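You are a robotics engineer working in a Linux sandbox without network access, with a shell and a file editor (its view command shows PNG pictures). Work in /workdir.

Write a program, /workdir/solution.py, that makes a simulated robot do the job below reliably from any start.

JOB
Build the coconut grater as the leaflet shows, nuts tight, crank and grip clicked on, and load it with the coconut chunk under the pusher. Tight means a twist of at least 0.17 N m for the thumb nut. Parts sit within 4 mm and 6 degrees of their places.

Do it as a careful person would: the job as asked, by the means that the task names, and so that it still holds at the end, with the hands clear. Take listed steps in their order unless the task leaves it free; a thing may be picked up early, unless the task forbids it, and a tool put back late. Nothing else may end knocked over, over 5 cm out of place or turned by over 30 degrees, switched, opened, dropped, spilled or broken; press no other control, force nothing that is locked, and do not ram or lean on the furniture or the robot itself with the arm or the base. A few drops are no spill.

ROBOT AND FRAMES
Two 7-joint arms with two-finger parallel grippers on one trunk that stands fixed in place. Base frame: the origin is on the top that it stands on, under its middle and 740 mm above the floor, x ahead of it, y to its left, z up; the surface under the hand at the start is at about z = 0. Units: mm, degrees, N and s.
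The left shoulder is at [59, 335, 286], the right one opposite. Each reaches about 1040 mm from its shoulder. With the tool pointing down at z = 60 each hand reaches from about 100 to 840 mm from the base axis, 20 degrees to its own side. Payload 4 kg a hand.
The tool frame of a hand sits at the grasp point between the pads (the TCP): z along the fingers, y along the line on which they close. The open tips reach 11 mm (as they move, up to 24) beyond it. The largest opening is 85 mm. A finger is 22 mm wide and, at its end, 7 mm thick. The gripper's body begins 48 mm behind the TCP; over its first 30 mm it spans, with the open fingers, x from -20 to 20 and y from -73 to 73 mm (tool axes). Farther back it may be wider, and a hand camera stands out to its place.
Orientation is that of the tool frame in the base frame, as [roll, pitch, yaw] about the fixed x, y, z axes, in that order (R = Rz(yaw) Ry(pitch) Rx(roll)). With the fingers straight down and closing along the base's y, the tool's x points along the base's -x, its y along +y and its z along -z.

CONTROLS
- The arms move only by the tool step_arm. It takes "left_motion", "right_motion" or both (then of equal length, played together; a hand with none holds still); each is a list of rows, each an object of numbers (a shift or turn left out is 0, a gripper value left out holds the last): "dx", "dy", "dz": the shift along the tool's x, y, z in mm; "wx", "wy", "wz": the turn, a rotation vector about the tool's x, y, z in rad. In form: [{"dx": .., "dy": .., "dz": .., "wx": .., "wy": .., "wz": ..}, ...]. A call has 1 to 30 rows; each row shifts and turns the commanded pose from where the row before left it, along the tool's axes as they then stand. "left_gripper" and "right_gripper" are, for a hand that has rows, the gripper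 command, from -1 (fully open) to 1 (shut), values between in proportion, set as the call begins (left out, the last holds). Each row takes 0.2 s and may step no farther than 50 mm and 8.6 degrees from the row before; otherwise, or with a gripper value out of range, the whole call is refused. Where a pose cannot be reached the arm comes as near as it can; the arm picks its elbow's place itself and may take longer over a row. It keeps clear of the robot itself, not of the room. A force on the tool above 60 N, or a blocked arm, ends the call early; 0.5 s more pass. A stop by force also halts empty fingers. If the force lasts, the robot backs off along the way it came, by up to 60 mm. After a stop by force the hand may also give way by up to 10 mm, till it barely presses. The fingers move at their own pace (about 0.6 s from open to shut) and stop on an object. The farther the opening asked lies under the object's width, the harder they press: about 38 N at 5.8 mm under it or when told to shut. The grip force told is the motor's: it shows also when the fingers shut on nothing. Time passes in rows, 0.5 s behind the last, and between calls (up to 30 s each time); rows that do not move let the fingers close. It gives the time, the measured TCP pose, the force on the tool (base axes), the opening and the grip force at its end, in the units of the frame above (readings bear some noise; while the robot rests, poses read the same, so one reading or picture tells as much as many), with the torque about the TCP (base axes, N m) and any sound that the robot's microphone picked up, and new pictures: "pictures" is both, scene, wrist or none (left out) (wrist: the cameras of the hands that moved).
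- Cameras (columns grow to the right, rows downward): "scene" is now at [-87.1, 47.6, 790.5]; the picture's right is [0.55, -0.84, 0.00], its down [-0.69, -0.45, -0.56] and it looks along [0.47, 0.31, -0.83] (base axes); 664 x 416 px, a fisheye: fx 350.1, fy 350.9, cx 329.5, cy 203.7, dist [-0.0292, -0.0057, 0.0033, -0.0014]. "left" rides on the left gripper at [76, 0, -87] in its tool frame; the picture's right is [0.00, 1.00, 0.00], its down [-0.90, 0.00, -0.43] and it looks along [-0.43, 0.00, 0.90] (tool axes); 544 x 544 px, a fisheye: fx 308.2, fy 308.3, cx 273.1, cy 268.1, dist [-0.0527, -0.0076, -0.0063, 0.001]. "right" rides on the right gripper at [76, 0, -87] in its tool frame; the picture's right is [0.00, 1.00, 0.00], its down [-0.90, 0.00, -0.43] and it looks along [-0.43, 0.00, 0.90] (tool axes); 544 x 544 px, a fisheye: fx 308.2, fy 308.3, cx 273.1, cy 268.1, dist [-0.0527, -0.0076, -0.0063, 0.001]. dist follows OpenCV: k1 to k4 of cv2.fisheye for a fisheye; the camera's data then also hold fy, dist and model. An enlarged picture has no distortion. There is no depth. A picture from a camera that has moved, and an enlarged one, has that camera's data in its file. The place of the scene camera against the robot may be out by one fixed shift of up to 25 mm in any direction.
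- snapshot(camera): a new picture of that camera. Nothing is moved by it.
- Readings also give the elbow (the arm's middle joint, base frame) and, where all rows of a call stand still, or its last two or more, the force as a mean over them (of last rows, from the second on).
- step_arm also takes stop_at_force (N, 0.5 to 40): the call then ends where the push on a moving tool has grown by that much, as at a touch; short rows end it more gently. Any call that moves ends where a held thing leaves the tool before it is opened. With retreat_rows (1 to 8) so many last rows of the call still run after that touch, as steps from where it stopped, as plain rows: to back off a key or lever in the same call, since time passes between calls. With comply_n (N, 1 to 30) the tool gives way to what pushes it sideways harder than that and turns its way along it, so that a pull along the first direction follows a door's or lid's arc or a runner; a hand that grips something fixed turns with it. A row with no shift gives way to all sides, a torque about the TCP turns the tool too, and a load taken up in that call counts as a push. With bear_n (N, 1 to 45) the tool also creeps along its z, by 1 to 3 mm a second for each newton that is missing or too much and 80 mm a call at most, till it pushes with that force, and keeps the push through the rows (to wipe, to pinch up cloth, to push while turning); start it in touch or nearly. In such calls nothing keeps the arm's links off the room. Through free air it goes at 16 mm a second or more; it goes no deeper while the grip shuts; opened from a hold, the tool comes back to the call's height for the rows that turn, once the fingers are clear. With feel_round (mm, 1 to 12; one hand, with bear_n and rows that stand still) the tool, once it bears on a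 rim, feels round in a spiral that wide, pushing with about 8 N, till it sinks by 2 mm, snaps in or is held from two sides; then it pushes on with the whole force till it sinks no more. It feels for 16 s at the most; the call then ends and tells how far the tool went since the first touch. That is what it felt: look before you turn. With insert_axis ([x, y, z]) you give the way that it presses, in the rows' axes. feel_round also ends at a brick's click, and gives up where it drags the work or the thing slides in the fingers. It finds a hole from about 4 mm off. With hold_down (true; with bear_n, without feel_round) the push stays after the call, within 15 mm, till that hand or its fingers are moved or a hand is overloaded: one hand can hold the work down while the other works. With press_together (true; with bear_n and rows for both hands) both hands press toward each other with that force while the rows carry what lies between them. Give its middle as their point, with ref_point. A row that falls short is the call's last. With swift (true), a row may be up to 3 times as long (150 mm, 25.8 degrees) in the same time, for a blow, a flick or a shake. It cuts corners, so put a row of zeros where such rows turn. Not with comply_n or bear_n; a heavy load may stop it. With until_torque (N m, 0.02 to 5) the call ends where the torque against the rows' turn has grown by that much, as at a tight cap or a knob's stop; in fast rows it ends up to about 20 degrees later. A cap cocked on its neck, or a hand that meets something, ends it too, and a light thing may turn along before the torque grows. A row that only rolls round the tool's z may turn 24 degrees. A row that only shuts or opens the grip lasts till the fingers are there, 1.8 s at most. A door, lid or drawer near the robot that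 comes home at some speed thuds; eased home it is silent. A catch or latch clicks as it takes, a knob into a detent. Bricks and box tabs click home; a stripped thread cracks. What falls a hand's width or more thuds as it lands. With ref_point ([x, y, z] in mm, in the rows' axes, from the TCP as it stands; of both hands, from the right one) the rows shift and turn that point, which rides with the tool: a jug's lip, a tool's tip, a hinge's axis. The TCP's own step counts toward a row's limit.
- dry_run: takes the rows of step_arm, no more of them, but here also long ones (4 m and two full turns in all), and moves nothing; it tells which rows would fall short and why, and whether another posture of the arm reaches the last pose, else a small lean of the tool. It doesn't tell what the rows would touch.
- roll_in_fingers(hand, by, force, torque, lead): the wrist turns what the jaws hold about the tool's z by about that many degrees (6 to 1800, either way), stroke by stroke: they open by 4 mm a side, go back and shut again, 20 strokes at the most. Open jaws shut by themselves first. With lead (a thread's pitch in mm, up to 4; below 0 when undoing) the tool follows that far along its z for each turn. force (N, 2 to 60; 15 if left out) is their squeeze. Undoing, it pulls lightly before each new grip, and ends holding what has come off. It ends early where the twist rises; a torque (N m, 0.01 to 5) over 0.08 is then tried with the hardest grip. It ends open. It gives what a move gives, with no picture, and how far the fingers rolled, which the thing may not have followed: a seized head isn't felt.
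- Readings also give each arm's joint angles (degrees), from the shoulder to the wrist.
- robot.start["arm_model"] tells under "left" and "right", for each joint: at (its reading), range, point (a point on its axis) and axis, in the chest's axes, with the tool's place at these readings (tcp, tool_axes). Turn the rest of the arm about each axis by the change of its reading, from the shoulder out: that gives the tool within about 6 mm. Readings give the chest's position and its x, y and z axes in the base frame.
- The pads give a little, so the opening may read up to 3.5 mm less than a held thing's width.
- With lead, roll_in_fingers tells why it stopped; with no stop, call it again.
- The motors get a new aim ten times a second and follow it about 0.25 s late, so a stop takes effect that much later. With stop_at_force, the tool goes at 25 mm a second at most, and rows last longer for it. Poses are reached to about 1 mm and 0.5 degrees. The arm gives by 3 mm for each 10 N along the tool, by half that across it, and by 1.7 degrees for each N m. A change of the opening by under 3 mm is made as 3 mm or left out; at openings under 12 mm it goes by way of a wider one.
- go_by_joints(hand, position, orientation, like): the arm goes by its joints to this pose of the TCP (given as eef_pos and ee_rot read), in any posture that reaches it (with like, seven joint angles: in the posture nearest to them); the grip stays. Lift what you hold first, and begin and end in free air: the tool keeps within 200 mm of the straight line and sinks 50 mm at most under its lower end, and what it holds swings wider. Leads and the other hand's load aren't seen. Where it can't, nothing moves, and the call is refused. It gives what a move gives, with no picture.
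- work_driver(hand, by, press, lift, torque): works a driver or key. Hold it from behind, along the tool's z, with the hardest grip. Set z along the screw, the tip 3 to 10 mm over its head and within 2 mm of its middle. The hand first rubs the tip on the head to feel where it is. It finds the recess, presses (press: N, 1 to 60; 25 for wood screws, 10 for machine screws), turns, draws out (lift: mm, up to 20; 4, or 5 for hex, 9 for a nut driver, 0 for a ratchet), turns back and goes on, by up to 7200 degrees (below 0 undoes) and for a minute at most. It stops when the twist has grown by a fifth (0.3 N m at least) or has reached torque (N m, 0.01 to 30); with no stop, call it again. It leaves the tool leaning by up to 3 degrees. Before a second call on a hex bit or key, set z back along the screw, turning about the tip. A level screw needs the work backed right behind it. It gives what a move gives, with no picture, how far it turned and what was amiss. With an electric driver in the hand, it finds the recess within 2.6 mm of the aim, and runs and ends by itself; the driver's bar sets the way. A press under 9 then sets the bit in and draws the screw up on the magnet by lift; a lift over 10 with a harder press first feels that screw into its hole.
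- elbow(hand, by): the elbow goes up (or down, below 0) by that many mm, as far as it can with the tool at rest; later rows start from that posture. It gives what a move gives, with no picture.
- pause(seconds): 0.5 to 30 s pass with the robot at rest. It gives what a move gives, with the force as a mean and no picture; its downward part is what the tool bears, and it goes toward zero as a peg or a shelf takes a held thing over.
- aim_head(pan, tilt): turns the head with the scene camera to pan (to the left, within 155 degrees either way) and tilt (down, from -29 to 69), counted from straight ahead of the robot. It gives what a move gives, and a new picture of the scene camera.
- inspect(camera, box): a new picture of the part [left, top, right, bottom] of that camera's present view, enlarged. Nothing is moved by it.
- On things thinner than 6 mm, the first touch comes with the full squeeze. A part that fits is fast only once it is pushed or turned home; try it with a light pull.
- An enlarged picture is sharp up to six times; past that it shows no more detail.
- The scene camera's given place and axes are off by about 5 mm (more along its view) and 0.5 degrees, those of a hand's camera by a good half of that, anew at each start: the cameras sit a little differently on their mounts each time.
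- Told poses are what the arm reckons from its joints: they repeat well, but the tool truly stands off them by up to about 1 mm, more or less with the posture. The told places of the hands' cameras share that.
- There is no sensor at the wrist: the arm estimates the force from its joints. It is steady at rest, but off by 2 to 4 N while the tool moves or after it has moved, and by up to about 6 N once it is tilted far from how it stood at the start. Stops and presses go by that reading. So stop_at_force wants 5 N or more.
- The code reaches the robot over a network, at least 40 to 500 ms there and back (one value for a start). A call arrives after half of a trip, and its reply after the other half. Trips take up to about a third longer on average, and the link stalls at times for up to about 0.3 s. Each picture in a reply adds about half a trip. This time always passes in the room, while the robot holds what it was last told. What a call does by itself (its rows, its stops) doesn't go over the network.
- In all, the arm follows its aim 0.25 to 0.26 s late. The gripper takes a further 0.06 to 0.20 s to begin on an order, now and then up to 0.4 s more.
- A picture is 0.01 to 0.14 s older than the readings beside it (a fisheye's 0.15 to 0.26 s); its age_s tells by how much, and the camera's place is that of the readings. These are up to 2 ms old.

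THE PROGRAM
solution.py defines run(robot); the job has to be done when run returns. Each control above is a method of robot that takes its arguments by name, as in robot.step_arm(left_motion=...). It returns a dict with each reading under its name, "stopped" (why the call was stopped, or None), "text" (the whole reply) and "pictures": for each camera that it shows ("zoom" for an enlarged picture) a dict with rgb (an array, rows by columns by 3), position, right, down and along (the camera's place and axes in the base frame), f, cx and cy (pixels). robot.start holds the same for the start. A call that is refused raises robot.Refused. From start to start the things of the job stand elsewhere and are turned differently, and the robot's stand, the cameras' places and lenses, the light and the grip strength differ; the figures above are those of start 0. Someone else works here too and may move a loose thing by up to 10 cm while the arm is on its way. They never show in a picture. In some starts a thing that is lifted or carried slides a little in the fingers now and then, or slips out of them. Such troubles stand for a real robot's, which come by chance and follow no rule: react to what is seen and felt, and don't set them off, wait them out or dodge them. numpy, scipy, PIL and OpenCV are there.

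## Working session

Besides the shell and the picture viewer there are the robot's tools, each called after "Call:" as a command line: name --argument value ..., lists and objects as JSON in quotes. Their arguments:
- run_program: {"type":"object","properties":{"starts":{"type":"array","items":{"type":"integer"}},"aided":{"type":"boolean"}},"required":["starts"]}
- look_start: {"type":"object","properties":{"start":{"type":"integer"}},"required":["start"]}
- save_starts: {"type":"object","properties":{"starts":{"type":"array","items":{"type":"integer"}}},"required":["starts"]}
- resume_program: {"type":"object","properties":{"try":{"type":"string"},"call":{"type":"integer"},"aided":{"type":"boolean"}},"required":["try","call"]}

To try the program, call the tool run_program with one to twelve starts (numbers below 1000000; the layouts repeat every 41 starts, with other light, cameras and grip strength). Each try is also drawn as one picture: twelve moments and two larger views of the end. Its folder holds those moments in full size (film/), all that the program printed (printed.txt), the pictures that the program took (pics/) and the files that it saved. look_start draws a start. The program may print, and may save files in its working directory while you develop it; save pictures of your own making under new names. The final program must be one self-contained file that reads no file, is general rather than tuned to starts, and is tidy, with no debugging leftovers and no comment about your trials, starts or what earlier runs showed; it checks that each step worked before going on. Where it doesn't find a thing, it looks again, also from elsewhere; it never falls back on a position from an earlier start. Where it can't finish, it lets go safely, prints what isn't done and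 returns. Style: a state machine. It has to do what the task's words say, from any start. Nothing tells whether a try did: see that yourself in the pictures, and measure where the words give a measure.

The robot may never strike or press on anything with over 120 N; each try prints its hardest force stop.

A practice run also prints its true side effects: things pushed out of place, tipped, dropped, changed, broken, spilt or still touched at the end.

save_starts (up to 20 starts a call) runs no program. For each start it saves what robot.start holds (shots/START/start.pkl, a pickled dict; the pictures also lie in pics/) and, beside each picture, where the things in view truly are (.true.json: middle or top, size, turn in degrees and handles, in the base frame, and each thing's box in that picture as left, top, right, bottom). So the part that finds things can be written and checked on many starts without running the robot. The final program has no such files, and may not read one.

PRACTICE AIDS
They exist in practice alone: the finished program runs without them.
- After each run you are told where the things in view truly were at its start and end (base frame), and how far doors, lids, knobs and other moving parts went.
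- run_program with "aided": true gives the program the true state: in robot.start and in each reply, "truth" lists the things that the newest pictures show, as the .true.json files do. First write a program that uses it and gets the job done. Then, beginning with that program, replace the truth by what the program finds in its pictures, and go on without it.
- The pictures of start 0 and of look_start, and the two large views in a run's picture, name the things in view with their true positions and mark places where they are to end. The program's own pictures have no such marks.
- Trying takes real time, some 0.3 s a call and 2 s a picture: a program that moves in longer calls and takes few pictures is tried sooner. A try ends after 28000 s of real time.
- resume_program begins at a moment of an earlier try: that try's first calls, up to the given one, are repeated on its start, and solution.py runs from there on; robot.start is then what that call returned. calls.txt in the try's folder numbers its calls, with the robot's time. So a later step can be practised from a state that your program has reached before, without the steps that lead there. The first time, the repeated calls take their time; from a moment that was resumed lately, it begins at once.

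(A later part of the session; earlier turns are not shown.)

```bash
cd /workdir && sed -n 195,295p src/c_parts.py; sed -n 1,125p src/h_scene.py
```

```text
                   tube(29.1, 31.8, 16, 20, 32).placed(shift(-33)),
                   *(mark((40, s * 21.5, 32), s * Y, 3.5) for s in both)]),
            [box((-95, -60, 0), (95, 60, 16)), box((18.5, -21.5, 16), (61.5, 21.5, 46)), rod(32, 8, 20, -33)],
            about_z(1), grasps((40, 0, 46), -Z, X, 43, 26, (0, 15, -15)), [-Z]),
        'bowl': Kind(
            'catch bowl', [('white', 0)], 0.6,
            Shape([lathe([(0, 0), (26.4, 0), (26.4, 5), (33, 10), (39, 20), (43.1, 42.7), (40, 42.7),
                          (36, 20.5), (30.5, 11.5), (22.4, 4.8), (0, 4.8)], 40)]),
            [rod(27, 0, 4.8), pipe(26, 33, 4.8, 11), pipe(32, 39, 11, 22), pipe(37, 42, 22, 31),
             pipe(38.5, 43.3, 31, 42.5)], about_z(12),
            grasps((39.6, 0, 34.5), turn(Y, 10)[:3, :3] @ -Z, turn(Y, 10)[:3, :3] @ X, 4, 8, leans[:5], spare=18)
            + grasps((0, 0, 0), Z, X, 53, 4.5, spare=16, fitting=False) + grasps((0, 0, 0), Z, X, 53, 9.2, (45,), 16, fitting=False),
            [-Z, Z, (0.84, 0, -0.55)], turned=True),
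        'post': Kind(
            'post', [('steel', 0)], 0.85,
            Shape([lathe([(0, 0), (12.5, 0), (13.95, 2), (13.95, 85), (9, 85), (9, 99), (7, 101), (0, 101)], 4),
                   *(mark((0, s * 13.95, 16), s * Y, 4) for s in both)]),
            [box((-14, -14, 0), (14, 14, 85)), box((-9, -9, 85), (9, 9, 101))], about_z(2),
            [g for closing in (X, Y) for g in grasps((0, 0, 74), -Z, closing, 28, 10, leans + (60, -60))
             + all_round((0, 0, 50), closing, 28, step=45)],
            [-Z, X, Y], twin=(turn(Z, 90), [(a, b, 1.3) for a in both for b in both])),
        'pin': Kind(
            'lock pin', [('steel', -51), ('brass', 0)], 0.75,
            Shape([block((-8.85, -8.85, 0), (8.85, 8.85, 20)), lathe([(0, 0), (2.75, 0), (2.75, -47.6), (1.3, -51.3), (0, -51.3)], 20)]),
            [box((-9, -9, 0), (9, 9, 20)), rod(3, -51, 0)], about_z(4),
            grasps((0, 0, 13.5), -Y, X, 18, 7, (0, 15, 30, 45), best_tilt=20, side_cost=8)
            + all_round((0, 0, 10), X, 18, 5.5),
            [-Y, Z], tip=((0, 0, -47), 10)),
        'cradle': Kind(
            'drum cradle', [('green', 0)], 0.75,
            Shape([housing(49.5, -1), block((-16.6, -16.6, 0), (16.6, 16.6, 21)),
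                   *(block((-12.1, min(29 * s, 66.1 * s), 42.3), (12.1, max(29 * s, 66.1 * s), 49.3), 0.8) for s in both),
                   *(lathe([(0, 49.3), (3, 49.3), (3, 68.8), (2, 69.8), (0, 69.8)], 16).placed(shift(0, s * 56)) for s in both)]),
            [box((-28, -32, 18), (28, 32, 49.5)), box((-17, -17, 0), (17, 17, 18)), box((-12, -66, 42), (12, 66, 49.5)),
             *(rod(3, 49, 70, 0, s * 56) for s in both)], about_z(1),
            grasps((0, 0, 49.5), -Z, X, 56, 34.5, spare=16) + grasps((0, 0, 49.5), -Z, X, 56, 36, (15, -15, 28, -28), spare=16)
            + all_round((0, 0, 26), X, 56, 9, 45) + all_round((0, 0, 9), Y, 33, 6, 45)
            + [g for s in both for g in all_round((0, 42 * s, 46), X, 24, 5, 45, 1)]
            + [g for s in both for angle in (45, 90, 135)
               for g in grasps((0, 56 * s, 60), -Z, level(angle), 6, 7, (0, 30, -30, 45, -45), cost=4, fitting=False)],
            [-Z, *(np.multiply(down, (s, s, 1)) for down in (X, (0, 0.65, -0.76), (0.6, 0, 0.8), (0.84, 0, -0.55)) for s in both)],
            twin=(turn(Z, 180), [(s, 0, 1.5) for s in both])),
        'drum': Kind(
            'grater drum', [('steel', 0)], 0.85,
            Shape([lathe([(0, 0), (25.1, 0), (25.1, 53.1), (6, 53.1), (6, 65.3), (10.6, 65.3), (10.6, 68.8), (6, 68.8),
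                          (6, 90.2), (4.3, 92.5), (0, 92.5)])]),
            [rod(25, 0, 53), rod(10.6, 65, 69), rod(6, 53, 92.5)], about_z(24),
            shaft_grasps() + all_round((0, 0, 36), X, 50, step=45), [-Z, X], turned=True),
        'hood': Kind(
            'feed hood', [('green', 0)], 0.72,
            Shape([housing(0, 1), tube(17.2, 20.7, 24, 77.8, 4),
                   *(block((-12.1, min(29 * s, 66.1 * s), 0.2), (12.1, max(29 * s, 66.1 * s), 7.8), 0.8) for s in both),
                   *(mark((0, s * 56, 7.8), Z, 3.7) for s in both)]),
            [box((-28, -32, 0), (28, 32, 18)), box((-28, -26, 18), (28, 26, 32)), box((-21, -21, 32), (21, 21, 78)),
             box((-12, -66, 0), (12, 66, 8))], about_z(1),
            [g for closing in (X, Y) for g in grasps((0, 0, 62), -Z, closing, 41.5, 12, leans)
             + all_round((0, 0, 52), closing, 41.5, step=45)] + all_round((0, 0, 22), X, 56, 9, 45),
            [-Z, Z, *(np.multiply(down, (s, s, 1)) for down in (X, (0.99, 0, 0.16), (0, 0.84, 0.54)) for s in both)],
            twin=(turn(Z, 180), ends)),
        'nut': Kind(
            'thumb nut', [('brass', 0)], 0.88,
            Shape([lathe([(3.3, 0), (8, 0), (8, 12.8), (12.4, 12.8), (12.4, 23.7), (4.3, 23.7), (3.3, 22.7), (3.3, 0)])]),
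            [rod(8, 0, 12.6), rod(12.4, 12.6, 24)], about_z(12),
            grasps((0, 0, 18), -Z, X, 24, 8)[:1] + all_round((0, 0, 18), X, 24, 5)[::2] + all_round((0, 0, 12), Z, 24, 3, 360, 2)
            + grasps((0, 0, 2.8), Z, X, 16, 9.2, (45,), 18, fitting=False),
            [-Z, Z, X, (0.95, 0, -0.32)], turned=True),
        'crank': Kind(
            'crank', [('steel', 0)], 0.68,
            Shape([lathe([(0, 12), (6.2, 12), (6.2, 1.3), (7.8, 0), (11.95, 0), (11.95, 17.3), (11.5, 17.7), (0, 17.7)]),
                   seam(12, 14.4), block((9, -7.5, 0), (78, 7.5, 9), 1.1),
                   lathe([(0, 9), (3.5, 9), (3.5, 29.4), (2.5, 31.4), (0, 31.4)], 20).placed(shift(69))]),
            [rod(12, 0, 17.7), box((9, -7.5, 0), (78, 7.5, 9)), rod(3.5, 9, 31.5, 69)], about_z(1),
            [g for up in both for g in grasps((0, 0, 21), -up * Y, up * X, 24, 10, (0, 15, 30), best_tilt=15, side_cost=1.5)]
            + all_round((30, 0, 4.5), Z, 9, 5) + all_round((30, 0, 4.5), Y, 15, 3, 45),
            [(0.06, -1, 0), (0.06, 1, 0), -Z, (-0.2, 0, 1)], usual=2),
        'grip': Kind(
            'crank grip', [('wood', 0)], 0.8,
            Shape([lathe([(0, 20), (4.3, 20), (4.3, 1.5), (5.9, 0), (10.1, 0), (10.6, 0.5), (10.6, 25.7), (12.1, 36.2),
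                          (9.5, 43.8), (8.3, 45.1), (0, 45.1)]), seam(10.65, 25.7)]),
            [rod(11, 0, 28), rod(12, 28, 45)], about_z(24),
            grasps((0, 0, 14.5), -Y, X, 21, 8.5, (15, 30, 45), best_tilt=30, side_cost=1.5) + all_round((0, 0, 16), X, 21, 6)
            + all_round((0, 0, 22.5), Z, 45, 4, 360, 2),
            [(0, -1, -0.04), -Z, Z], turned=True),
        'chunk': Kind(
            'coconut chunk', [('white', 0), ('brown', 20.7)], 0.88,
            Shape([block((-11.9, -11.9, 0), (11.9, 11.9, 20.8), 2), block((-11.9, -11.9, 20.8), (11.9, 11.9, 23.6), 1.2)]),
            [box((-12, -12, 0), (12, 12, 24))], about_z(4),
            grasps((0, 0, 23.6), -Z, X, 24, 6.5, leans)[::2] + all_round((0, 0, 12), X, 24, -3)[::2]
            + all_round((0, 0, 12), Z, 24, -3, cost=1)[:8],
            [-Z, X, Z], delicate=True),
        'pusher': Kind(
            'pusher', [('wood', 0)], 0.82,
            Shape([block((-16, -16, 0), (16, 16, 39.8)),
                   lathe([(0, 39.8), (8, 39.8), (8, 51), (14, 54), (14, 64), (8, 69), (0, 69)])]),
            [box((-16, -16, 0), (16, 16, 40)), rod(14, 40, 69)], about_z(4),
            grasps((0, 0, 40), -Z, X, 32, 7.5, leans)[::2] + all_round((0, 0, 24), X, 32)[::2]
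            + all_round((0, 0, 34.5), Z, 69, 5, 360, 2),
            [-Z, X, Z]),
    }


# ----------------------------------------------------------------------------
# What is known about the table: the furniture, the parts and their places.
# ----------------------------------------------------------------------------

RESTING_SPAN = 406.0
TABLE_DEPTH = 635.0
STAND = Solids().add(np.eye(4), [
    rod(52, 0, 25), rod(30, 0, 400), rod(30, 400, 800), box((-20, -30, 0), (70, 30, 110)),
    *(rod(61, 0, 340, 60, y) for y in (330, -330))])


@dataclass(eq=False)
class Part:
    """A part, with its seat on its host and the way (in the host's frame) and length of its travel there.

    play: how far it may sit off its seat, along and about its own axes, and slack: how far at the most.
    turns: the turns about its seat in which it may be brought, if not just those in which it looks the same.
    peg: if it goes onto a peg of its host, the radius of a ball that holds this peg.
    trace: where it was when it last went missing.
    """
    kind: Kind
    host: 'Part' = None
    seat: np.ndarray = None
    travel: float = 0.0
    way: np.ndarray = field(default_factory=lambda: -Z)
    fastening: str = 'rests'
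    turns: list = None
    swings: bool = False
    peg: float = 0.0
    play: tuple = (1.2, 1.2, 1.0, 1.2, 1.2, 2.0)
    slack: float = 3.5

    pose: np.ndarray = None
    held: np.ndarray = None
    trace: np.ndarray = None
    lost: bool = True
    propped: bool = False
    mapped: bool = False
    unreached: bool = False
    doubtful: bool = False
    checked: bool = False
    fitted: bool = False
    moves: int = 0
    misses: int = 0
    tries: int = 0
    failures: list = field(default_factory=list)
    rivals: list = field(default_factory=list)

    @property
    def known(self):
        return not self.lost and (self.host is None or not self.fitted or self.host.known)

    @property
    def target(self):
        return self.host.pose @ self.seat

    @property
    def ideal(self):
        return self.pose if self.host is None else self.host.ideal @ self.seat

    @property
    def inward(self):
        return self.host.pose[:3, :3] @ self.way

    @property
    def peg_middle(self):
        """In the host's frame."""
        return self.seat[:3, 3] - self.way * self.travel / 2

    @property
    def swung(self):
        """By how many degrees the part stands turned about its seat."""
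        return heading((inverse(self.ideal) @ self.pose)[:3, 0])

    @property
    def upset(self):
        """Whether the part lies otherwise than usual."""
        turns = np.array(self.kind.symmetries)
        return all(((rest @ turns)[:, 2, :3] @ self.pose[2, :3]).max() < 0.9 for rest in self.kind.rests[:self.kind.usual])

    @property
    def lineage(self):
        """The parts that carry this one, from the base up, and itself."""
        return [self] if self.host is None else self.host.lineage + [self]

    @property
    def middle(self):
        return apply(self.pose, self.kind.shape.middle)

    def corners(self, T=None):
        return apply(self.pose if T is None else T, self.kind.shape.corners)

    def swing_range(self):
        """The poses to which the part may have swung since it was last seen."""
        if not self.swings:
            return [self.pose]
        angles = np.sign(self.swung or 1) * np.arange(max(abs(self.swung), 24), -36, -12)
        return [self.target @ turn(Z, angle) for angle in angles]

    def extent(self):
        return np.concatenate([self.corners(T) for T in self.swing_range()])


def leaflet():
    """The parts in the order of the leaflet's steps."""
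    kinds = make_kinds()
    base = Part(kinds['base'], fitted=True, play=(2, 2, 0.5, 0, 0, 1))
    bowl = Part(kinds['bowl'], base, shift(-33, 0, 16), 5)
    post = Part(kinds['post'], base, shift(40, 0, 16), 30, play=(0.6, 0.6, 0.4, 0.6, 0.6, 1.2))
    pin = Part(kinds['pin'], base, shift(40, -23.5, 32) @ turn(X, 90), 49, Y, 'slides', play=(0.8, 0.8, 1.5, 1, 1, 6))
    cradle = Part(kinds['cradle'], post, shift(0, 0, 85), 16, peg=22, play=(1.2, 1.2, 0.6, 1.5, 1.5, 3.5))
    drum = Part(kinds['drum'], cradle, shift(-34, 0, 49.3) @ turn(Y, 90), 25, play=(0.6, 0.6, 1.5, 0.8, 0.8, 0))
    hood = Part(kinds['hood'], cradle, shift(0, 0, 49.5), 25, play=(0.8, 0.8, 0.6, 0.7, 0.7, 1))
    nuts = [Part(kinds['nut'], cradle, shift(0, y, 57.5), 12.5, fastening='screws', turns=about_z(2), peg=10)
            for y in (-56, 56)]
    crank = Part(kinds['crank'], drum, shift(0, 0, 78.5), 14, fastening='clicks', swings=True, peg=22,
                 turns=[turn(Z, angle) for angle in range(-120, 121, 30)], play=(0.7, 0.7, 1, 1, 1, 1.5))
    grip = Part(kinds['grip'], crank, shift(69, 0, 9.2), 22.5, fastening='clicks', peg=22)
    chunk = Part(kinds['chunk'], hood, shift(0, 0, 24.5), 54, fastening='drops', play=(3.5, 3.5, 1.2, 5, 5, 6), slack=10)
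    pusher = Part(kinds['pusher'], hood, shift(0, 0, 48.2), 30, fastening='drops', play=(1.2, 1.2, 1.5, 2, 2, 3), slack=5)
    return [base, bowl, post, pin, cradle, drum, hood, *nuts, crank, grip, chunk, pusher]


class Scene:
    def __init__(self):
```

```bash
cd /workdir; for s in 112 99 103 98; do echo == $s; awk '/ALIGN coconut/{f=1} f' runs/058_start$s/log.txt | cut -c1-210 | head -48 | grep -v "^.*  go \|CHOOSE"; done
```

```text
== 112
[661 1393s] ALIGN coconut chunk right 1.3 [-0.1, 0.24, -0.97]
[662 1393s]   locate chunk 0.91 d[-0.1  0.7 -0.1] r[-0.2 -0.1 -0. ] err[ 0.9  0.5 -0.3] y-158.0 t0 #188
[663 1393s]   locate base 0.76 d[-0.1 -0.1 -0.1] r[ 0.  0. -0.] err[ 0.9  0.4 -1.1] y112.0 t0 #189
[664 1393s]   locate group 0.77 d[0.  0.2 0.1] r[-0.2  0.4  0.6]  #190
[664 1393s]   locate group 0.78 d[-0.1  0.4  0.1] r[-0.1 -0.1 -0.3]  #191
[664 1393s]   locate hood 0.87 d[-0.1  0.   0.2] r[ 0.2  0.1 -0.1] err[ 0.9  1.  -1.3] y112.0 t0 #192
[664 1393s]   locate hood 0.90 d[-0.   0.1  0. ] r[ 0.  0. -0.] err[ 0.9  1.  -1.3] y112.0 t0 #193
[664 1393s] INSERT coconut chunk 
[665 1396s]   lag [ 0.1  0.  -0. ] -0.4 0.1 deg
[666 1399s]   lag [ 0.7  0.6 -0. ] 0.0 0.1 deg
[666 1399s]   step right 10 {'t_force': 8} [445.2, 186.1, 255.7] F [0.6, 0.6, -0.4] w 24.0 12.1 
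[666 1399s] RELEASE coconut chunk 
[670 1406s] VERIFY coconut chunk 
[671 1406s]   locate group 0.77 d[0.1 0.2 0. ] r[-0.3  0.5  0.6]  #194
[671 1406s]   locate group 0.77 d[-0.1  0.4  0.1] r[-0.1 -0.1 -0.3]  #195
[671 1406s]   locate group 0.73 d[-0.2  0.1  0.1] r[ 0.2  0.2 -0.1]  #196
[671 1406s]   locate chunk 0.99 d[ 2.7  2.6 -0.1] r[-1.9  3.3 -0.8] err[ 1.5  1.2 -1.2] y-158.0 t9 #197
[671 1406s] APPROACH pusher 
[674 1414s] GRASP pusher right 2.4 [-0.26, -0.02, -0.97]
[676 1415s]   locate pusher 0.75 d[1.4 1.3 0.5] r[0.  0.  0.4] err[ 0.2  1.8 -0. ] y-86.0 t0 #198
[678 1418s]   locate pusher 0.73 d[ 0.1 -0.1  0.4] r[ 0.   0.  -0.1] err[0.4 1.7 0.4] y-86.0 t0 #199
[679 1421s]   step right 9 {'t_force': 10} [136.9, -69.4, 58.0] F [2.1, -0.6, 1.5] w 46.5 0.2 
[680 1423s]   step right 3 {'gripper': 1.0} [137.2, -68.9, 58.3] F [1.3, 0.1, 1.4] w 32.0 29.9 
[680 1423s] LIFT pusher 
[682 1427s] CARRY pusher 
[683 1427s]   locate pusher 0.80 d[-0.1  1.   0.3] r[ 0.1 -0.5 -0.2] err[-0.1  1.3  1.2] y-86.0 t0 #200
[686 1434s] ALIGN pusher right 1.2 [-0.11, 0.24, -0.96]
[687 1434s]   locate pusher 0.81 d[-0.1  1.   0.1] r[-0.1  0.   0. ] err[0.4 1.3 1.2] y-158.0 t1 #201
[688 1434s]   locate base 0.67 d[-0.   0.3  0. ] r[ 0.  0. -0.] err[ 0.9  0.6 -1.1] y112.0 t0 #202
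[689 1434s]   locate group 0.77 d[0.1 0.1 0. ] r[-0.2  0.3  0.5]  #203
[689 1434s]   locate group 0.79 d[0.1 0.5 0.1] r[-0.2  0.1 -0.1]  #204
[689 1434s]   locate group 0.84 d[-0.1 -0.   0.2] r[0.2 0.1 0. ]  #205
[689 1434s]   locate hood 0.78 d[-0.1  0.1  0.1] r[ 0.   0.  -0.1] err[ 1.1  1.3 -1.3] y112.0 t0 #206
[689 1434s] INSERT pusher 
[690 1438s]   lag [-0.4  0.1  0. ] 0.3 0.2 deg
[691 1442s]   lag [ 0.5 -0.2 -0. ] -2.0 0.2 deg
[691 1442s]   step right 15 {'t_force': 8} [445.7, 185.1, 257.6] F [-1.0, -1.0, 4.6] w 32.0 29.5 
[691 1442s] RELEASE pusher 
[695 1448s] VERIFY pusher 
[696 1448s]   locate group 0.70 d[-0.  0.  0.] r[-0.2  0.4  0.4]  #207
[696 1448s]   locate group 0.79 d[-0.2  0.3  0.1] r[-0.5  0.7 -0.1]  #208
[696 1448s]   locate group 0.75 d[-0.2 -0.1  0.2] r[ 0.1  0.3 -0.1]  #209
[696 1448s]   locate pusher 0.80 d[-0.4  0.3  3.3] r[ 0.2  0.1 -0.2] err[0.5 1.1 1.8] y-158.0 t1 #210
[696 1448s] FINISH pusher 
[698 1455s] !! The grater is built and loaded.
[698 1455s] end; cpu 177 s
== 99
[634 1370s] ALIGN coconut chunk right 1.1 [0.02, 0.24, -0.97]
[635 1370s]   locate chunk 0.78 d[-0.2 -1.2 -0.3] r[-1.6  0.1 -0.1] err[-0.6 -0.8  0.3] y-93.0 t2 #189
[636 1370s]   locate base 0.85 d[-0.5  1.   0.2] r[ 0.  0. -0.] err[-1.8  0.1 -1. ] y-93.0 t0 #190
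[637 1370s]   locate group 0.66 d[-0.1 -0.2  0. ] r[ 0.2 -0.5 -0.7]  #191
[637 1370s]   locate group 0.65 d[ 0.3 -0.2  0.1] r[-0.6  0.2 -0.3]  #192
[637 1370s]   locate hood 0.76 d[0.1 0.1 0.2] r[ 0.1 -0.2 -0.5] err[-1.4 -0.6 -1.6] y-94.0 t0 #193
[637 1370s]   locate hood 0.76 d[ 0.2 -0.   0. ] r[ 0.  -0.1 -0.1] err[-1.3 -0.6 -1.5] y-94.0 t0 #194
[637 1370s] INSERT coconut chunk 
[638 1373s]   lag [-0.4  0.  -0. ] 0.0 0.1 deg
[639 1376s]   lag [-0.1  0.1 -0. ] 0.1 0.1 deg
[639 1376s]   step right 10 {'t_force': 8} [411.7, 163.7, 255.3] F [0.4, 0.2, 0.0] w 24.0 11.5 
[639 1376s] RELEASE coconut chunk 
[643 1383s] VERIFY coconut chunk 
[644 1383s]   locate group 0.63 d[-0.2  0.   0. ] r[ 0.1 -0.3 -0.5]  #195
[644 1383s]   locate group 0.74 d[-0.   0.1  0.1] r[-0.3  0.2 -0.3]  #196
[644 1383s]   locate group 0.77 d[ 0.2 -0.1  0.2] r[-0.1  0.  -0.6]  #197
[644 1383s]   locate chunk 1.00 d[-3.2  3.3  0.5] r[-2.  -4.2  5.2] err[-2.2 -0.5 -0.5] y-93.0 t12 #198
[644 1383s] APPROACH pusher 
[646 1392s] GRASP pusher right 1.4 [-0.24, -0.1, -0.97]
[648 1394s]   locate pusher 0.86 d[-1.   1.2  0.5] r[ 0.   0.  -0.4] err[-0.4  0.2  0.1] y-159.0 t0 #199
[650 1396s]   locate pusher 0.87 d[0.3 0.2 0.4] r[ 0.   0.  -0.1] err[-0.2  0.4  0.5] y-159.0 t0 #200
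[651 1400s]   step right 9 {'t_force': 10} [318.3, 31.9, 57.3] F [0.8, -0.5, 0.1] w 46.4 0.1 
[652 1401s]   step right 3 {'gripper': 1.0} [318.5, 31.9, 57.8] F [0.7, -0.5, 0.3] w 32.1 39.3 
[652 1401s] LIFT pusher 
[654 1406s] CARRY pusher 
[655 1406s]   locate pusher 0.88 d[-1.3 -0.2 -0.1] r[-0.7  1.3 -0.1] err[-0.3  0.6  0.6] y-159.0 t1 #201
[658 1416s] ALIGN pusher right 0.7 [0.02, 0.23, -0.97]
[659 1416s]   locate pusher 0.89 d[-0.7  0.1 -0.2] r[-0.2  0.1 -0.2] err[-0.9  0.2  0.4] y86.0 t1 #202
[660 1416s]   locate base 0.84 d[-0.1  0.2  0.1] r[ 0. -0.  0.] err[-1.9  0.3 -0.9] y-93.0 t0 #203
[661 1416s]   locate group 0.72 d[-0.1 -0.1  0. ] r[ 0.2 -0.3 -0.5]  #204
[661 1416s]   locate group 0.73 d[0.1 0.  0. ] r[-0.4  0.2 -0.3]  #205
[661 1416s]   locate group 0.79 d[ 0.1 -0.   0.1] r[-0.   0.1 -0.5]  #206
[661 1416s]   locate hood 0.78 d[ 0. -0.  0.] r[-0. -0. -0.] err[-0.9 -0.5 -1.5] y-94.0 t0 #207
[661 1416s] INSERT pusher 
[662 1420s]   lag [ 0.1  0.1 -0. ] 0.3 0.4 deg
[663 1423s]   lag [ 0.4  0.5 -0. ] -2.2 0.5 deg
[663 1423s]   step right 15 {'t_force': 8} [412.5, 164.9, 257.6] F [-0.2, -0.9, 2.7] w 32.1 39.3 
[663 1423s] RELEASE pusher 
[667 1430s] VERIFY pusher 
[668 1430s]   locate group 0.74 d[-0.1 -0.   0. ] r[ 0.2 -0.4 -0.5]  #208
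[668 1430s]   locate group 0.71 d[0.2 0.1 0.2] r[-0.3 -0.  -0.5]  #209
[668 1430s]   locate group 0.81 d[-0.  -0.   0.2] r[ 0.   0.2 -0.4]  #210
[668 1430s]   locate pusher 0.79 d[ 0.2 -1.1  2.4] r[ 0.5 -0.8  0. ] err[-1.8 -0.7  1. ] y86.0 t1 #211
[668 1430s] FINISH pusher 
[670 1441s] !! The grater is built and loaded.
[670 1441s] end; cpu 169 s
== 103
[603 1263s] ALIGN coconut chunk right 2.0 [0.07, 0.48, -0.87]
[604 1263s]   locate chunk 0.76 d[ 0.4  0.2 -0.2] r[ 1.4 -0.2 -0.2] err[-0.5  0.6 -1. ] y171.0 t1 #178
[605 1263s]   locate base 0.81 d[-1.5  0.8  0.2] r[ 0.  -0.  -0.1] err[-0.5  1.7 -0.9] y-98.0 t0 #179
[606 1263s]   locate group 0.76 d[ 0.1 -0.1 -0. ] r[ 0.3 -0.   0.4]  #180
[606 1263s]   locate group 0.76 d[ 0.6 -0.   0. ] r[-0.3 -0.  -0.4]  #181
[606 1263s]   locate hood 0.91 d[-0.2 -0.2  0.1] r[-0.1  0.2 -0.1] err[ 0.  -0.  -1.6] y-98.0 t0 #182
[606 1263s]   locate hood 0.89 d[-0.1 -0.   0. ] r[0. 0. 0.] err[-0.  -0.1 -1.5] y-98.0 t0 #183
[606 1263s] INSERT coconut chunk 
[607 1267s]   lag [0.4 0.7 0. ] 0.4 0.6 deg
[608 1270s]   lag [ 0.5  0.6 -0. ] -0.0 0.6 deg
[608 1270s]   step right 11 {'t_force': 8} [392.1, 54.0, 254.9] F [-1.1, -0.8, -1.9] w 24.0 15.6 
[608 1270s] RELEASE coconut chunk 
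[612 1277s] VERIFY coconut chunk 
[613 1277s]   locate group 0.83 d[-0.  -0.1  0. ] r[ 0.2 -0.1  0.5]  #184
[613 1277s]   locate group 0.85 d[ 0.4 -0.1  0.1] r[-0.2  0.  -0.3]  #185
[613 1277s]   locate group 0.97 d[-0.1 -0.1  0.2] r[-0.1  0.1 -0.2]  #186
[613 1277s]   locate chunk 0.00 d[0. 0. 0.] r[-0. -0. -0.] err[-4.3 -2.7 -0.9] y168.0 t7 #187
[616 1286s]   locate group 0.64 d[ 0.1 -0.1  0. ] r[0.2 0.1 0.4]  #188
[616 1286s]   locate group 0.69 d[ 0.7 -0.1  0.1] r[-0.3 -0.2 -0.2]  #189
[616 1286s]   locate group 0.79 d[-0.2 -0.2  0.1] r[-0.1  0.1 -0.2]  #190
[616 1286s]   locate chunk 0.95 d[ 3.1  2.1 -0.3] r[-1.3  3.  -4.1] err[-0.1 -0.4 -1.3] y168.0 t7 #191
[616 1286s] APPROACH pusher 
[617 1290s] GRASP pusher right 1.5 [-0.22, -0.13, -0.97]
[619 1291s]   locate pusher 0.85 d[ 0.3 -0.6  0.1] r[ 0.   0.  -0.2] err[-0.4  0.1 -0.4] y-59.0 t0 #192
[621 1294s]   locate pusher 0.79 d[0.2 0.2 0. ] r[0. 0. 0.] err[-0.2  0.3 -0.4] y-59.0 t0 #193
[622 1297s]   step right 9 {'t_force': 10} [258.6, -160.7, 57.5] F [-0.1, -1.2, -0.4] w 46.0 0.1 
[623 1298s]   step right 3 {'gripper': 1.0} [258.6, -160.6, 57.4] F [-0.3, -1.1, -0.2] w 32.0 42.0 
[623 1298s] LIFT pusher 
[625 1303s] CARRY pusher 
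[626 1303s]   locate pusher 0.86 d[-1.5 -1.3 -0. ] r[-0.9  1.  -0.5] err[-1.  -0.3 -0.2] y-60.0 t0 #194
[628 1312s] ALIGN pusher right 0.8 [0.04, 0.23, -0.97]
[629 1312s]   locate pusher 0.90 d[ 0.  -0.6 -0.4] r[ 0.  -0.1 -0. ] err[-0.3  0.2 -0.6] y171.0 t1 #195
[630 1312s]   locate base 0.83 d[-0.6 -1.7 -0.1] r[ 0.   0.  -0.1] err[-1.2  0.  -1. ] y-98.0 t0 #196
[631 1312s]   locate group 0.71 d[ 0.1 -0.   0.1] r[-0.2  0.1  0.3]  #197
[631 1312s]   locate group 0.73 d[0.6 0.1 0. ] r[-0.1  0.1 -0.2]  #198
[631 1312s]   locate group 0.81 d[-0.1 -0.2  0.2] r[-0.1 -0.3 -0.5]  #199
[631 1312s]   locate hood 0.83 d[0.1 0.2 0.1] r[ 0.1 -0.   0.5] err[-1.1 -0.  -1.4] y-98.0 t0 #200
[631 1312s] INSERT pusher 
[632 1316s]   lag [1.  0.2 0. ] 0.7 0.1 deg
[633 1320s]   lag [ 0.9  0.6 -0. ] -1.4 0.3 deg
[633 1320s]   step right 15 {'t_force': 8} [393.0, 60.4, 257.1] F [-0.4, -1.4, 3.1] w 32.0 41.8 
[633 1320s] RELEASE pusher 
[637 1327s] VERIFY pusher 
[638 1327s]   locate group 0.68 d[0.1 0.1 0. ] r[-0.1  0.1  0.1]  #201
[638 1327s]   locate group 0.65 d[0.3 0.2 0. ] r[-0.3  0.4 -0.2]  #202
[638 1327s]   locate group 0.67 d[-0.   0.1  0.1] r[0.4 0.6 0.3]  #203
[638 1327s]   locate pusher 0.74 d[-0.2 -0.6  1.9] r[ 0.9  0.8 -0.1] err[-0.4 -0.4  0.2] y171.0 t2 #204
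== 98
[640 1247s] ALIGN coconut chunk left 0.7 [0.02, -0.25, -0.97]
[641 1247s]   locate chunk 0.82 d[0.5 0.1 0.1] r[-0.3 -0.1  0.1] err[-0.5  0.8 -0.5] y-179.0 t2 #184
[642 1247s]   locate base 0.90 d[-0.1  0.7  0.3] r[-0. -0. -0.] err[-0.5  2.6 -1.1] y-90.0 t0 #185
[643 1247s]   locate group 0.58 d[-0.1 -0.2  0.1] r[ 0.4 -0.2 -1.2]  #186
[643 1247s]   locate group 0.67 d[-0.2  0.5  0.2] r[-0.3  0.2  1.5]  #187
[643 1247s]   locate hood 0.87 d[0.1 0.2 0.2] r[-0.2  0.  -0.3] err[-0.1  1.8 -1.4] y-90.0 t0 #188
[643 1247s]   locate hood 0.87 d[ 0.  -0.   0.1] r[-0.   0.   0.1] err[-0.   1.8 -1.3] y-90.0 t0 #189
[643 1247s] INSERT coconut chunk 
[644 1250s]   lag [-0.1 -0.6 -0. ] 0.6 0.3 deg
[645 1253s]   lag [ 0.1 -0.4 -0. ] 0.2 0.3 deg
[645 1253s]   step left 10 {'t_force': 8} [409.9, 200.6, 255.3] F [2.1, -1.3, 2.1] w 24.1 13.7 
[645 1253s] RELEASE coconut chunk 
[649 1259s] VERIFY coconut chunk 
[650 1259s]   locate group 0.65 d[ 0.1 -0.2  0.1] r[ 0.5 -0.1 -1.1]  #190
[650 1259s]   locate group 0.68 d[0.  0.4 0.1] r[-0.3  0.1  1.4]  #191
[650 1259s]   locate group 0.84 d[0.  0.2 0.1] r[ 0.  -0.  -0.1]  #192
[650 1259s]   locate chunk 0.98 d[-0.7  2.7 -0.1] r[-1.7 -2.3 -5.2] err[ 0.   0.4 -1.5] y176.0 t4 #193
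[650 1259s] APPROACH pusher 
[653 1268s] GRASP pusher left 2.0 [-0.19, 0.18, -0.97]
[655 1269s]   locate pusher 0.83 d[-0.   0.8  0.4] r[0.  0.  0.1] err[-0.7 -0.6  0. ] y46.0 t0 #194
[657 1271s]   locate pusher 0.85 d[0.4 0.1 0.2] r[ 0.  0. -0.] err[-0.3 -0.5  0.3] y46.0 t0 #195
[658 1274s]   step left 9 {'t_force': 10} [254.5, 192.4, 58.3] F [0.3, -1.5, 1.0] w 46.2 0.1 
[659 1276s]   step left 3 {'gripper': 1.0} [254.8, 192.1, 58.5] F [0.3, -1.3, 1.7] w 32.0 36.4 
[659 1276s] LIFT pusher 
[661 1280s] CARRY pusher 
[662 1280s]   locate pusher 0.84 d[-1.4  1.6 -0.5] r[ 0.8  1.1 -0. ] err[-0.4  0.5  0.6] y46.0 t0 #196
[663 1284s] ALIGN pusher left 0.7 [-0.01, 0.24, -0.97]
[664 1284s]   locate pusher 0.80 d[0.3 0.4 0.2] r[-0.1 -0.4  0.1] err[-0.4  1.3 -0.4] y1.0 t1 #197
[665 1284s]   locate base 0.84 d[-0.3 -1.3  0. ] r[-0. -0.  0.] err[-0.8  1.3 -1.1] y-90.0 t0 #198
[666 1284s]   locate group 0.53 d[-0.1 -0.1 -0. ] r[ 0.1 -0.3 -0.7]  #199
[666 1284s]   locate group 0.63 d[-0.  -0.2  0.1] r[-0.5  0.1  0.8]  #200
[666 1284s]   locate group 0.74 d[-0.2  0.2  0.1] r[-0.1  0.1 -0.1]  #201
[666 1284s]   locate hood 0.71 d[-0.  0.  0.] r[-0.  0. -0.] err[-1.   0.9 -1.6] y-90.0 t0 #202
[666 1284s] INSERT pusher 
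[667 1287s]   lag [ 0.4  0.8 -0. ] -0.1 0.2 deg
[668 1290s]   lag [ 0.2  0.6 -0. ] -2.0 0.2 deg
[668 1290s]   step left 15 {'t_force': 8} [409.5, 191.7, 257.9] F [0.4, -0.6, 6.1] w 32.0 37.2 
[668 1290s] RELEASE pusher 
[672 1297s] VERIFY pusher 
[673 1297s]   locate group 0.59 d[-0.1  0.1 -0. ] r[ 0.1 -0.3 -0.6]  #203
[673 1297s]   locate group 0.53 d[-0.1  0.1  0. ] r[-0.2  0.2  0.7]  #204
[673 1297s]   locate group 0.57 d[0.  0.2 0.1] r[-0.2  0.4  0. ]  #205
[673 1297s]   locate pusher 0.73 d[-1.  -0.2  2.1] r[ 0.4 -1.2 -0.1] err[-1.  -0.2  0.2] y0.0 t1 #206
[673 1297s] FINISH pusher 
[674 1301s] !! The grater is built and loaded.
[674 1301s] end; cpu 145 s
```

```bash
cd /workdir && cat src/f_arm.py; sed -n 1,120p src/g_plan.py
```

```text
# ----------------------------------------------------------------------------
# Moving an arm and looking through its camera.
# ----------------------------------------------------------------------------

class Link:
    """The robot and its latest readings."""

    def __init__(self, robot):
        self.robot, self.readings = robot, dict(robot.start)
        self.heard = ''

    def call(self, control, **arguments):
        reply = getattr(self.robot, control)(**arguments)
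        self.readings.update(reply)
        self.heard += ' '.join(line for line in reply['text'].splitlines() if line.startswith('heard'))
        return reply


def between(A, B, shares):
    """Poses on the straight way from A to B."""
    twist = to_twist(inverse(A) @ B)
    return [A @ from_twist(share * twist) for share in shares]


def eased(A, B, stride):
    """Rows of at most stride mm and a few degrees from A to B, starting and ending gently."""
    distance, angle = gap(A, B)
    count = math.ceil(max(distance / stride, angle / 4.5, 1e-3))
    weights = np.array([0.5] + [1.0] * (count - 1) + [0.35, 0.15])
    return between(A, B, np.cumsum(weights) / weights.sum())


def paced(A, B, stride):
    count = math.ceil(max(gap(A, B)[0] / stride, gap(A, B)[1] / 3, 1e-3))
    return between(A, B, np.arange(1, count + 1) / count)


class Arm:
    def __init__(self, link, side):
        self.link, self.side = link, side
        self.chain = Chain(link.readings, side)
        self.aim = self.tool
        self.lens = View(link.readings['pictures'][side])
        self.camera = inverse(self.tool) @ self.lens.told
        self.mount = np.eye(4)
        self.load = np.zeros((0, 4))
        self.way_out, self.shunned, self.balked = [], [], None
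        self.rest = np.radians([0, -15, 0, 68, 0, 92, 0]) * self.chain.signs

    def reading(self, name):
        return np.array(self.link.readings[f'{self.side}_{name}'], float)

    @property
    def tool(self):
        return pose(self.reading('eef_pos'), Rotation.from_euler('xyz', self.reading('ee_rot'), degrees=True).as_matrix())

    @property
    def joints(self):
        return np.radians(self.reading('joint angles'))

    @property
    def width(self):
        return float(np.clip(self.reading('grip_width'), 0, OPEN))

    @property
    def force(self):
        return self.reading('wrist_force')

    @property
    def resting(self):
        return bool(np.abs(self.joints - self.rest).max() < 0.2)

    def tool_at(self, joints):
        return self.chain.forward(joints[None])[0][0]

    def spheres(self):
        return np.concatenate([hand_spheres(self.width), self.load])

    def shuns(self, tools):
        """Tells which poses of the tool are like one that the robot has refused to go to."""
        like = np.zeros(tools.shape[:-2], bool)
        for T in self.shunned:
            like |= (np.linalg.norm((tools - T)[..., :3, 3], axis=-1) < 25) & ((tools * T)[..., :3, :3].sum((-1, -2)) > 2.93)
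        return like

    def screens(self):
        """The triangles of the gripper, in its own frame."""
        return np.concatenate([linkage(self.width), Shape(pads(self.width)).triangles])

    def follow(self, poses, width=None, **options):
        """Goes through the poses, one a row. Tells why the arm was stopped, if it was."""
        if width is not None:
            options[f'{self.side}_gripper'] = float(np.clip(1 - 2 * width / OPEN, -1, 1))
        for first in range(0, len(poses), 30):
            rows = []
            for T in poses[first:first + 30]:
                twist = to_twist(inverse(self.aim) @ T).round(7)
                rows.append(dict(zip(('dx', 'dy', 'dz', 'wx', 'wy', 'wz'), twist.tolist())))
                self.aim = T
            stopped = self.link.call('step_arm', **{f'{self.side}_motion': rows}, **options)['stopped']
            if stopped:
                self.aim = self.tool
                return stopped
        return None

    def glide(self, *targets, stride=28.0, width=None):
        """Goes through free air, straight from target to target."""
        poses = [T for A, B in zip((self.aim, *targets), targets) for T in eased(A, B, stride)]
        stopped = self.follow(poses + poses[-1:], width)
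        if stopped or gap(self.tool, targets[-1])[0] > 4:
            self.aim = self.tool
            raise Mishap(f'the {self.side} arm did not get through ({stopped or "it fell short"})')

    def feel(self, target, force, stride=5.0):
        """Goes slowly toward the target; tells whether something stopped it."""
        return bool(self.follow(paced(self.aim, target, stride), stop_at_force=force))

    def set_jaws(self, width):
        self.follow([self.aim] * 3, width)

    def back_out(self):
        """Goes gently back along the way that the hand came in by."""
        self.aim, targets, self.way_out = self.tool, self.way_out, []
        return not any(self.feel(target, 25) for target in targets)

    def go(self, goal, more_legs=0):
        """Goes straight to a posture by the joints, in legs so short that the robot keeps to that way."""
        start, self.balked = self.joints, None
        count = math.ceil((np.abs(goal - start) / np.radians((40, 40, 40, 40, 40, 40, 80))).max()) + more_legs
        for joints in np.linspace(start, goal, count + 1)[1:]:
            T = self.tool_at(joints)
            angles = Rotation.from_matrix(T[:3, :3]).as_euler('xyz', degrees=True)
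            try:
                stopped = self.link.call('go_by_joints', hand=self.side, position=T[:3, 3].tolist(),
                                         orientation=angles.tolist(), like=np.degrees(joints).tolist())['stopped']
            except self.link.robot.Refused:
                self.balked = joints
                return False
            self.aim = self.tool
            if stopped:
                raise Mishap(f'the {self.side} arm was stopped on its way ({stopped})')
            if np.abs(self.joints - joints).max() > 0.2:
                return False
        return True

    def look(self, points):
        """An enlarged picture that holds these points."""
        self.lens.pose = self.tool @ self.camera @ self.mount
        pixels = np.clip(self.lens.project(points), 0, self.lens.size - 1)
        side = int(np.clip(np.ptp(pixels, axis=0).max() + 24, 110, self.lens.size.min()))
        corner = np.clip((pixels.min(0) + pixels.max(0) - side) // 2, 0, self.lens.size - side).astype(int)
        reply = self.link.call('inspect', camera=self.side, box=[*corner.tolist(), *(corner + side).tolist()])
        return self.view(reply['pictures']['zoom'])

    def look_wide(self):
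        return self.view(self.link.call('snapshot', camera=self.side)['pictures'][self.side])

    def view(self, picture):
        view = View(picture, self.mount)
        view.screens = apply(self.tool, self.screens())
        return view

    def calibrate(self):
        """Finds how the camera sits on the hand from where it sees the open pads, with their rubber faces."""
        width, best = float(self.reading('grip_width')), 0.6
        shape, self.mount = Shape(pads(width, (0.4, 1.95, 7.1))), np.eye(4)
        for slack in (4.5, 3, 3):
            views = [self.look(apply(self.tool, pad.vertices)) for pad in pads(width)]
            camera = views[0].told
            local = inverse(camera) @ self.tool
            for view in views:
                view.pose, view.screens = camera, np.zeros((0, 3, 3))
            guess = camera @ inverse(self.mount) @ local
            seen, _ = locate(views, shape, guess, (slack, slack, 1.4 * slack, 0, 0, 0), camera, seeds=8)
            sights = [(view, shape, lambda values: camera @ from_twist(values) @ local) for view in views]
            error, score = fit(sights, (3, 3, 5, 0.005, 0.005, 0.005), (0.7, 0.5, 0.35, 0.35),
                               to_twist(inverse(camera) @ seen @ inverse(local)))
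            if score > best:
                self.mount, best = inverse(from_twist(error)), score
            if best > 0.8:
                break
        return best > 0.6


class Mishap(Exception):
    """Something did not go as planned."""


# ----------------------------------------------------------------------------
# Postures for a path of the tool, and the way from posture to posture.
# ----------------------------------------------------------------------------

@dataclass
class Postures:
    """Postures from which an arm can follow paths: which path, the joints at its ends, the price."""
    path: np.ndarray
    first: np.ndarray
    last: np.ndarray
    price: np.ndarray


def sweep(paths, stride=14.0):
    """Paths (count, keys, 4, 4) with poses added between their keys, which differ little in turn."""
    legs = []
    for k in range(paths.shape[1] - 1):
        A, B = paths[:, k, None], paths[:, k + 1, None]
        count = math.ceil(np.linalg.norm((B - A)[..., :3, 3], axis=-1).max() / stride) + 1
        legs.append(A + np.linspace(0, 1, count)[:, None, None] * (B - A))
    return np.concatenate(legs, 1)


def placed(spheres, tools):
    return spheres[:, :3] @ np.swapaxes(tools[..., :3, :3], -1, -2) + tools[..., None, :3, 3]


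def room_for(paths, spheres, solids):
    """The least clearance of spheres that ride along each path."""
    centres = placed(spheres, sweep(paths))
    return solids.clearance(centres.reshape(-1, len(spheres), 3), spheres[:, 3], 25).reshape(len(paths), -1).min(1)


def above_table(paths, spheres):
    return (placed(spheres, paths)[..., 2] - spheres[:, 3]).min((1, 2))


def arm_clearance(chain, tools, links, solids):
    """How far the links are from the room and the table, and the hand from the upper arm."""
    hand = placed(np.array([(0, 0, -20, 0), (0, 0, -120, 0), (70, 0, -130, 0)]), tools)
    own = np.linalg.norm(hand[:, :, None] - links[:, None, :3], axis=3).min((1, 2)) - 125
    return np.minimum.reduce([solids.clearance(links, chain.radii), (links[..., 2] - chain.radii).min(1), own])


def postures(arm, paths, prices, solids, most):
    """Finds and prices the postures for the cheapest paths."""
    chain, prices = arm.chain, np.where(arm.shuns(paths).any(1), np.inf, prices)
    chosen = np.argsort(prices)[:most]
    chosen = chosen[np.isfinite(prices[chosen])]
    if not len(chosen):
        return Postures(chosen, np.zeros((0, 7)), np.zeros((0, 7)), np.zeros(0))
    index, joints = chain.seeds(paths[chosen, 0])
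    path, first, price = chosen[index], None, np.zeros(len(index))
    for k in range(paths.shape[1] if len(path) else 0):
        joints, arrived, links = chain.track(joints, paths[path, k])
        here = chain.strain(joints) + crowding(arm_clearance(chain, paths[path, k], links, solids) - 8, 45)
        price = np.maximum(price, np.where(arrived & (chain.margin(joints) > 6), here, np.inf))
        first = joints if first is None else first
    good = np.isfinite(price)
    return Postures(path[good], (joints if first is None else first)[good], joints[good], price[good] + prices[path[good]])


def effort(a, b):
    """A price for the joint travel from each of the postures a to each of b."""
    return (np.abs(a[:, None] - b) * (1.0, 1.0, 0.8, 0.8, 0.4, 0.5, 0.25)).sum(2) * 0.3


def room_in(arm, joints, solids):
    """The room that the arm, its hand and its load have in each of the postures, and the tool's poses there."""
    chain, spheres = arm.chain, arm.spheres()
    tools, points, _ = chain.forward(joints)
    centres = placed(spheres, tools)
    return np.minimum.reduce([solids.clearance(centres, spheres[:, 3]), (centres[..., 2] - spheres[:, 3]).min(1),
                              arm_clearance(chain, tools, chain.link_spheres(points), solids)]), tools


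def fall_risk(arm, tools):
    """A price for how far the load would fall from these poses of the tool, and how near the table's rear edge."""
    if not len(arm.load):
        return np.zeros(len(tools))
    centres = placed(arm.load, tools)
    height, depth = (centres[..., 2] - arm.load[:, 3]).min(1), centres[..., 0].min(1)
    return (height / 200) ** 2 + (np.maximum(200 - depth, 0) / 100) ** 2


def least_prices(starts, ends):
    return 1 + 0.3 * np.abs(ends - starts).max(-1)


def leg_prices(arm, starts, ends, solids):
    """Prices moves of the joints from starts to ends; one that the robot would not make directly is barred."""
    lengths = np.abs(ends - starts).max(1)
    count = int(np.clip(lengths.max() * 10, 8, 30))
    shares = np.linspace(0, 1, count)[:, None]
    clearance, tools = room_in(arm, (starts[:, None] + shares * (ends - starts)[:, None]).reshape(-1, 7), solids)
    clearance = clearance.reshape(len(starts), count)
    at_ends = clearance[:, :1] + shares.T * (clearance[:, -1:] - clearance[:, :1])
    needed = np.minimum(at_ends - 5, 20)
    way = tools[:, :3, 3].reshape(len(starts), count, 3)
    stray = np.linalg.norm(way - (way[:, :1] + shares * (way[:, -1:] - way[:, :1])), axis=2).max(1)
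    sink = np.minimum(way[:, 0, 2], way[:, -1, 2]) - way[..., 2].min(1)
    price = least_prices(starts, ends) + 6 * (np.maximum(1 - clearance / 50, 0) ** 2).mean(1) \
        + (lengths + 0.3) * fall_risk(arm, tools).reshape(-1, count).mean(1)
    return np.where((clearance > needed).all(1) & (stray < 170) & (sink < 35), price, np.inf)


def steps_off(tool, length):
    """Poses a short straight way off the tool's: up, back along the fingers, and all round."""
    ways = [Z, -tool[:3, 2]] + [unit(level(angle) + rise * Z) for angle in range(0, 360, 45) for rise in (0, 1)]
    return np.array([moved(tool, length * way) for way in ways])


def forecourts(arm, posture, solids):
    """The few postures close to this one that are easiest to get to and have the most room."""
    ends = steps_off(arm.tool_at(posture), 80)
    starts = np.tile(posture, (len(ends), 1))
    found, arrived, _ = arm.chain.track(starts, ends, 8)
    prices = leg_prices(arm, starts, found, solids) + crowding(room_in(arm, found, solids)[0], 60) - 0.003 * ends[:, 2, 3]
    return found[np.argsort(np.where(arrived, prices, np.inf))[:3]]
```

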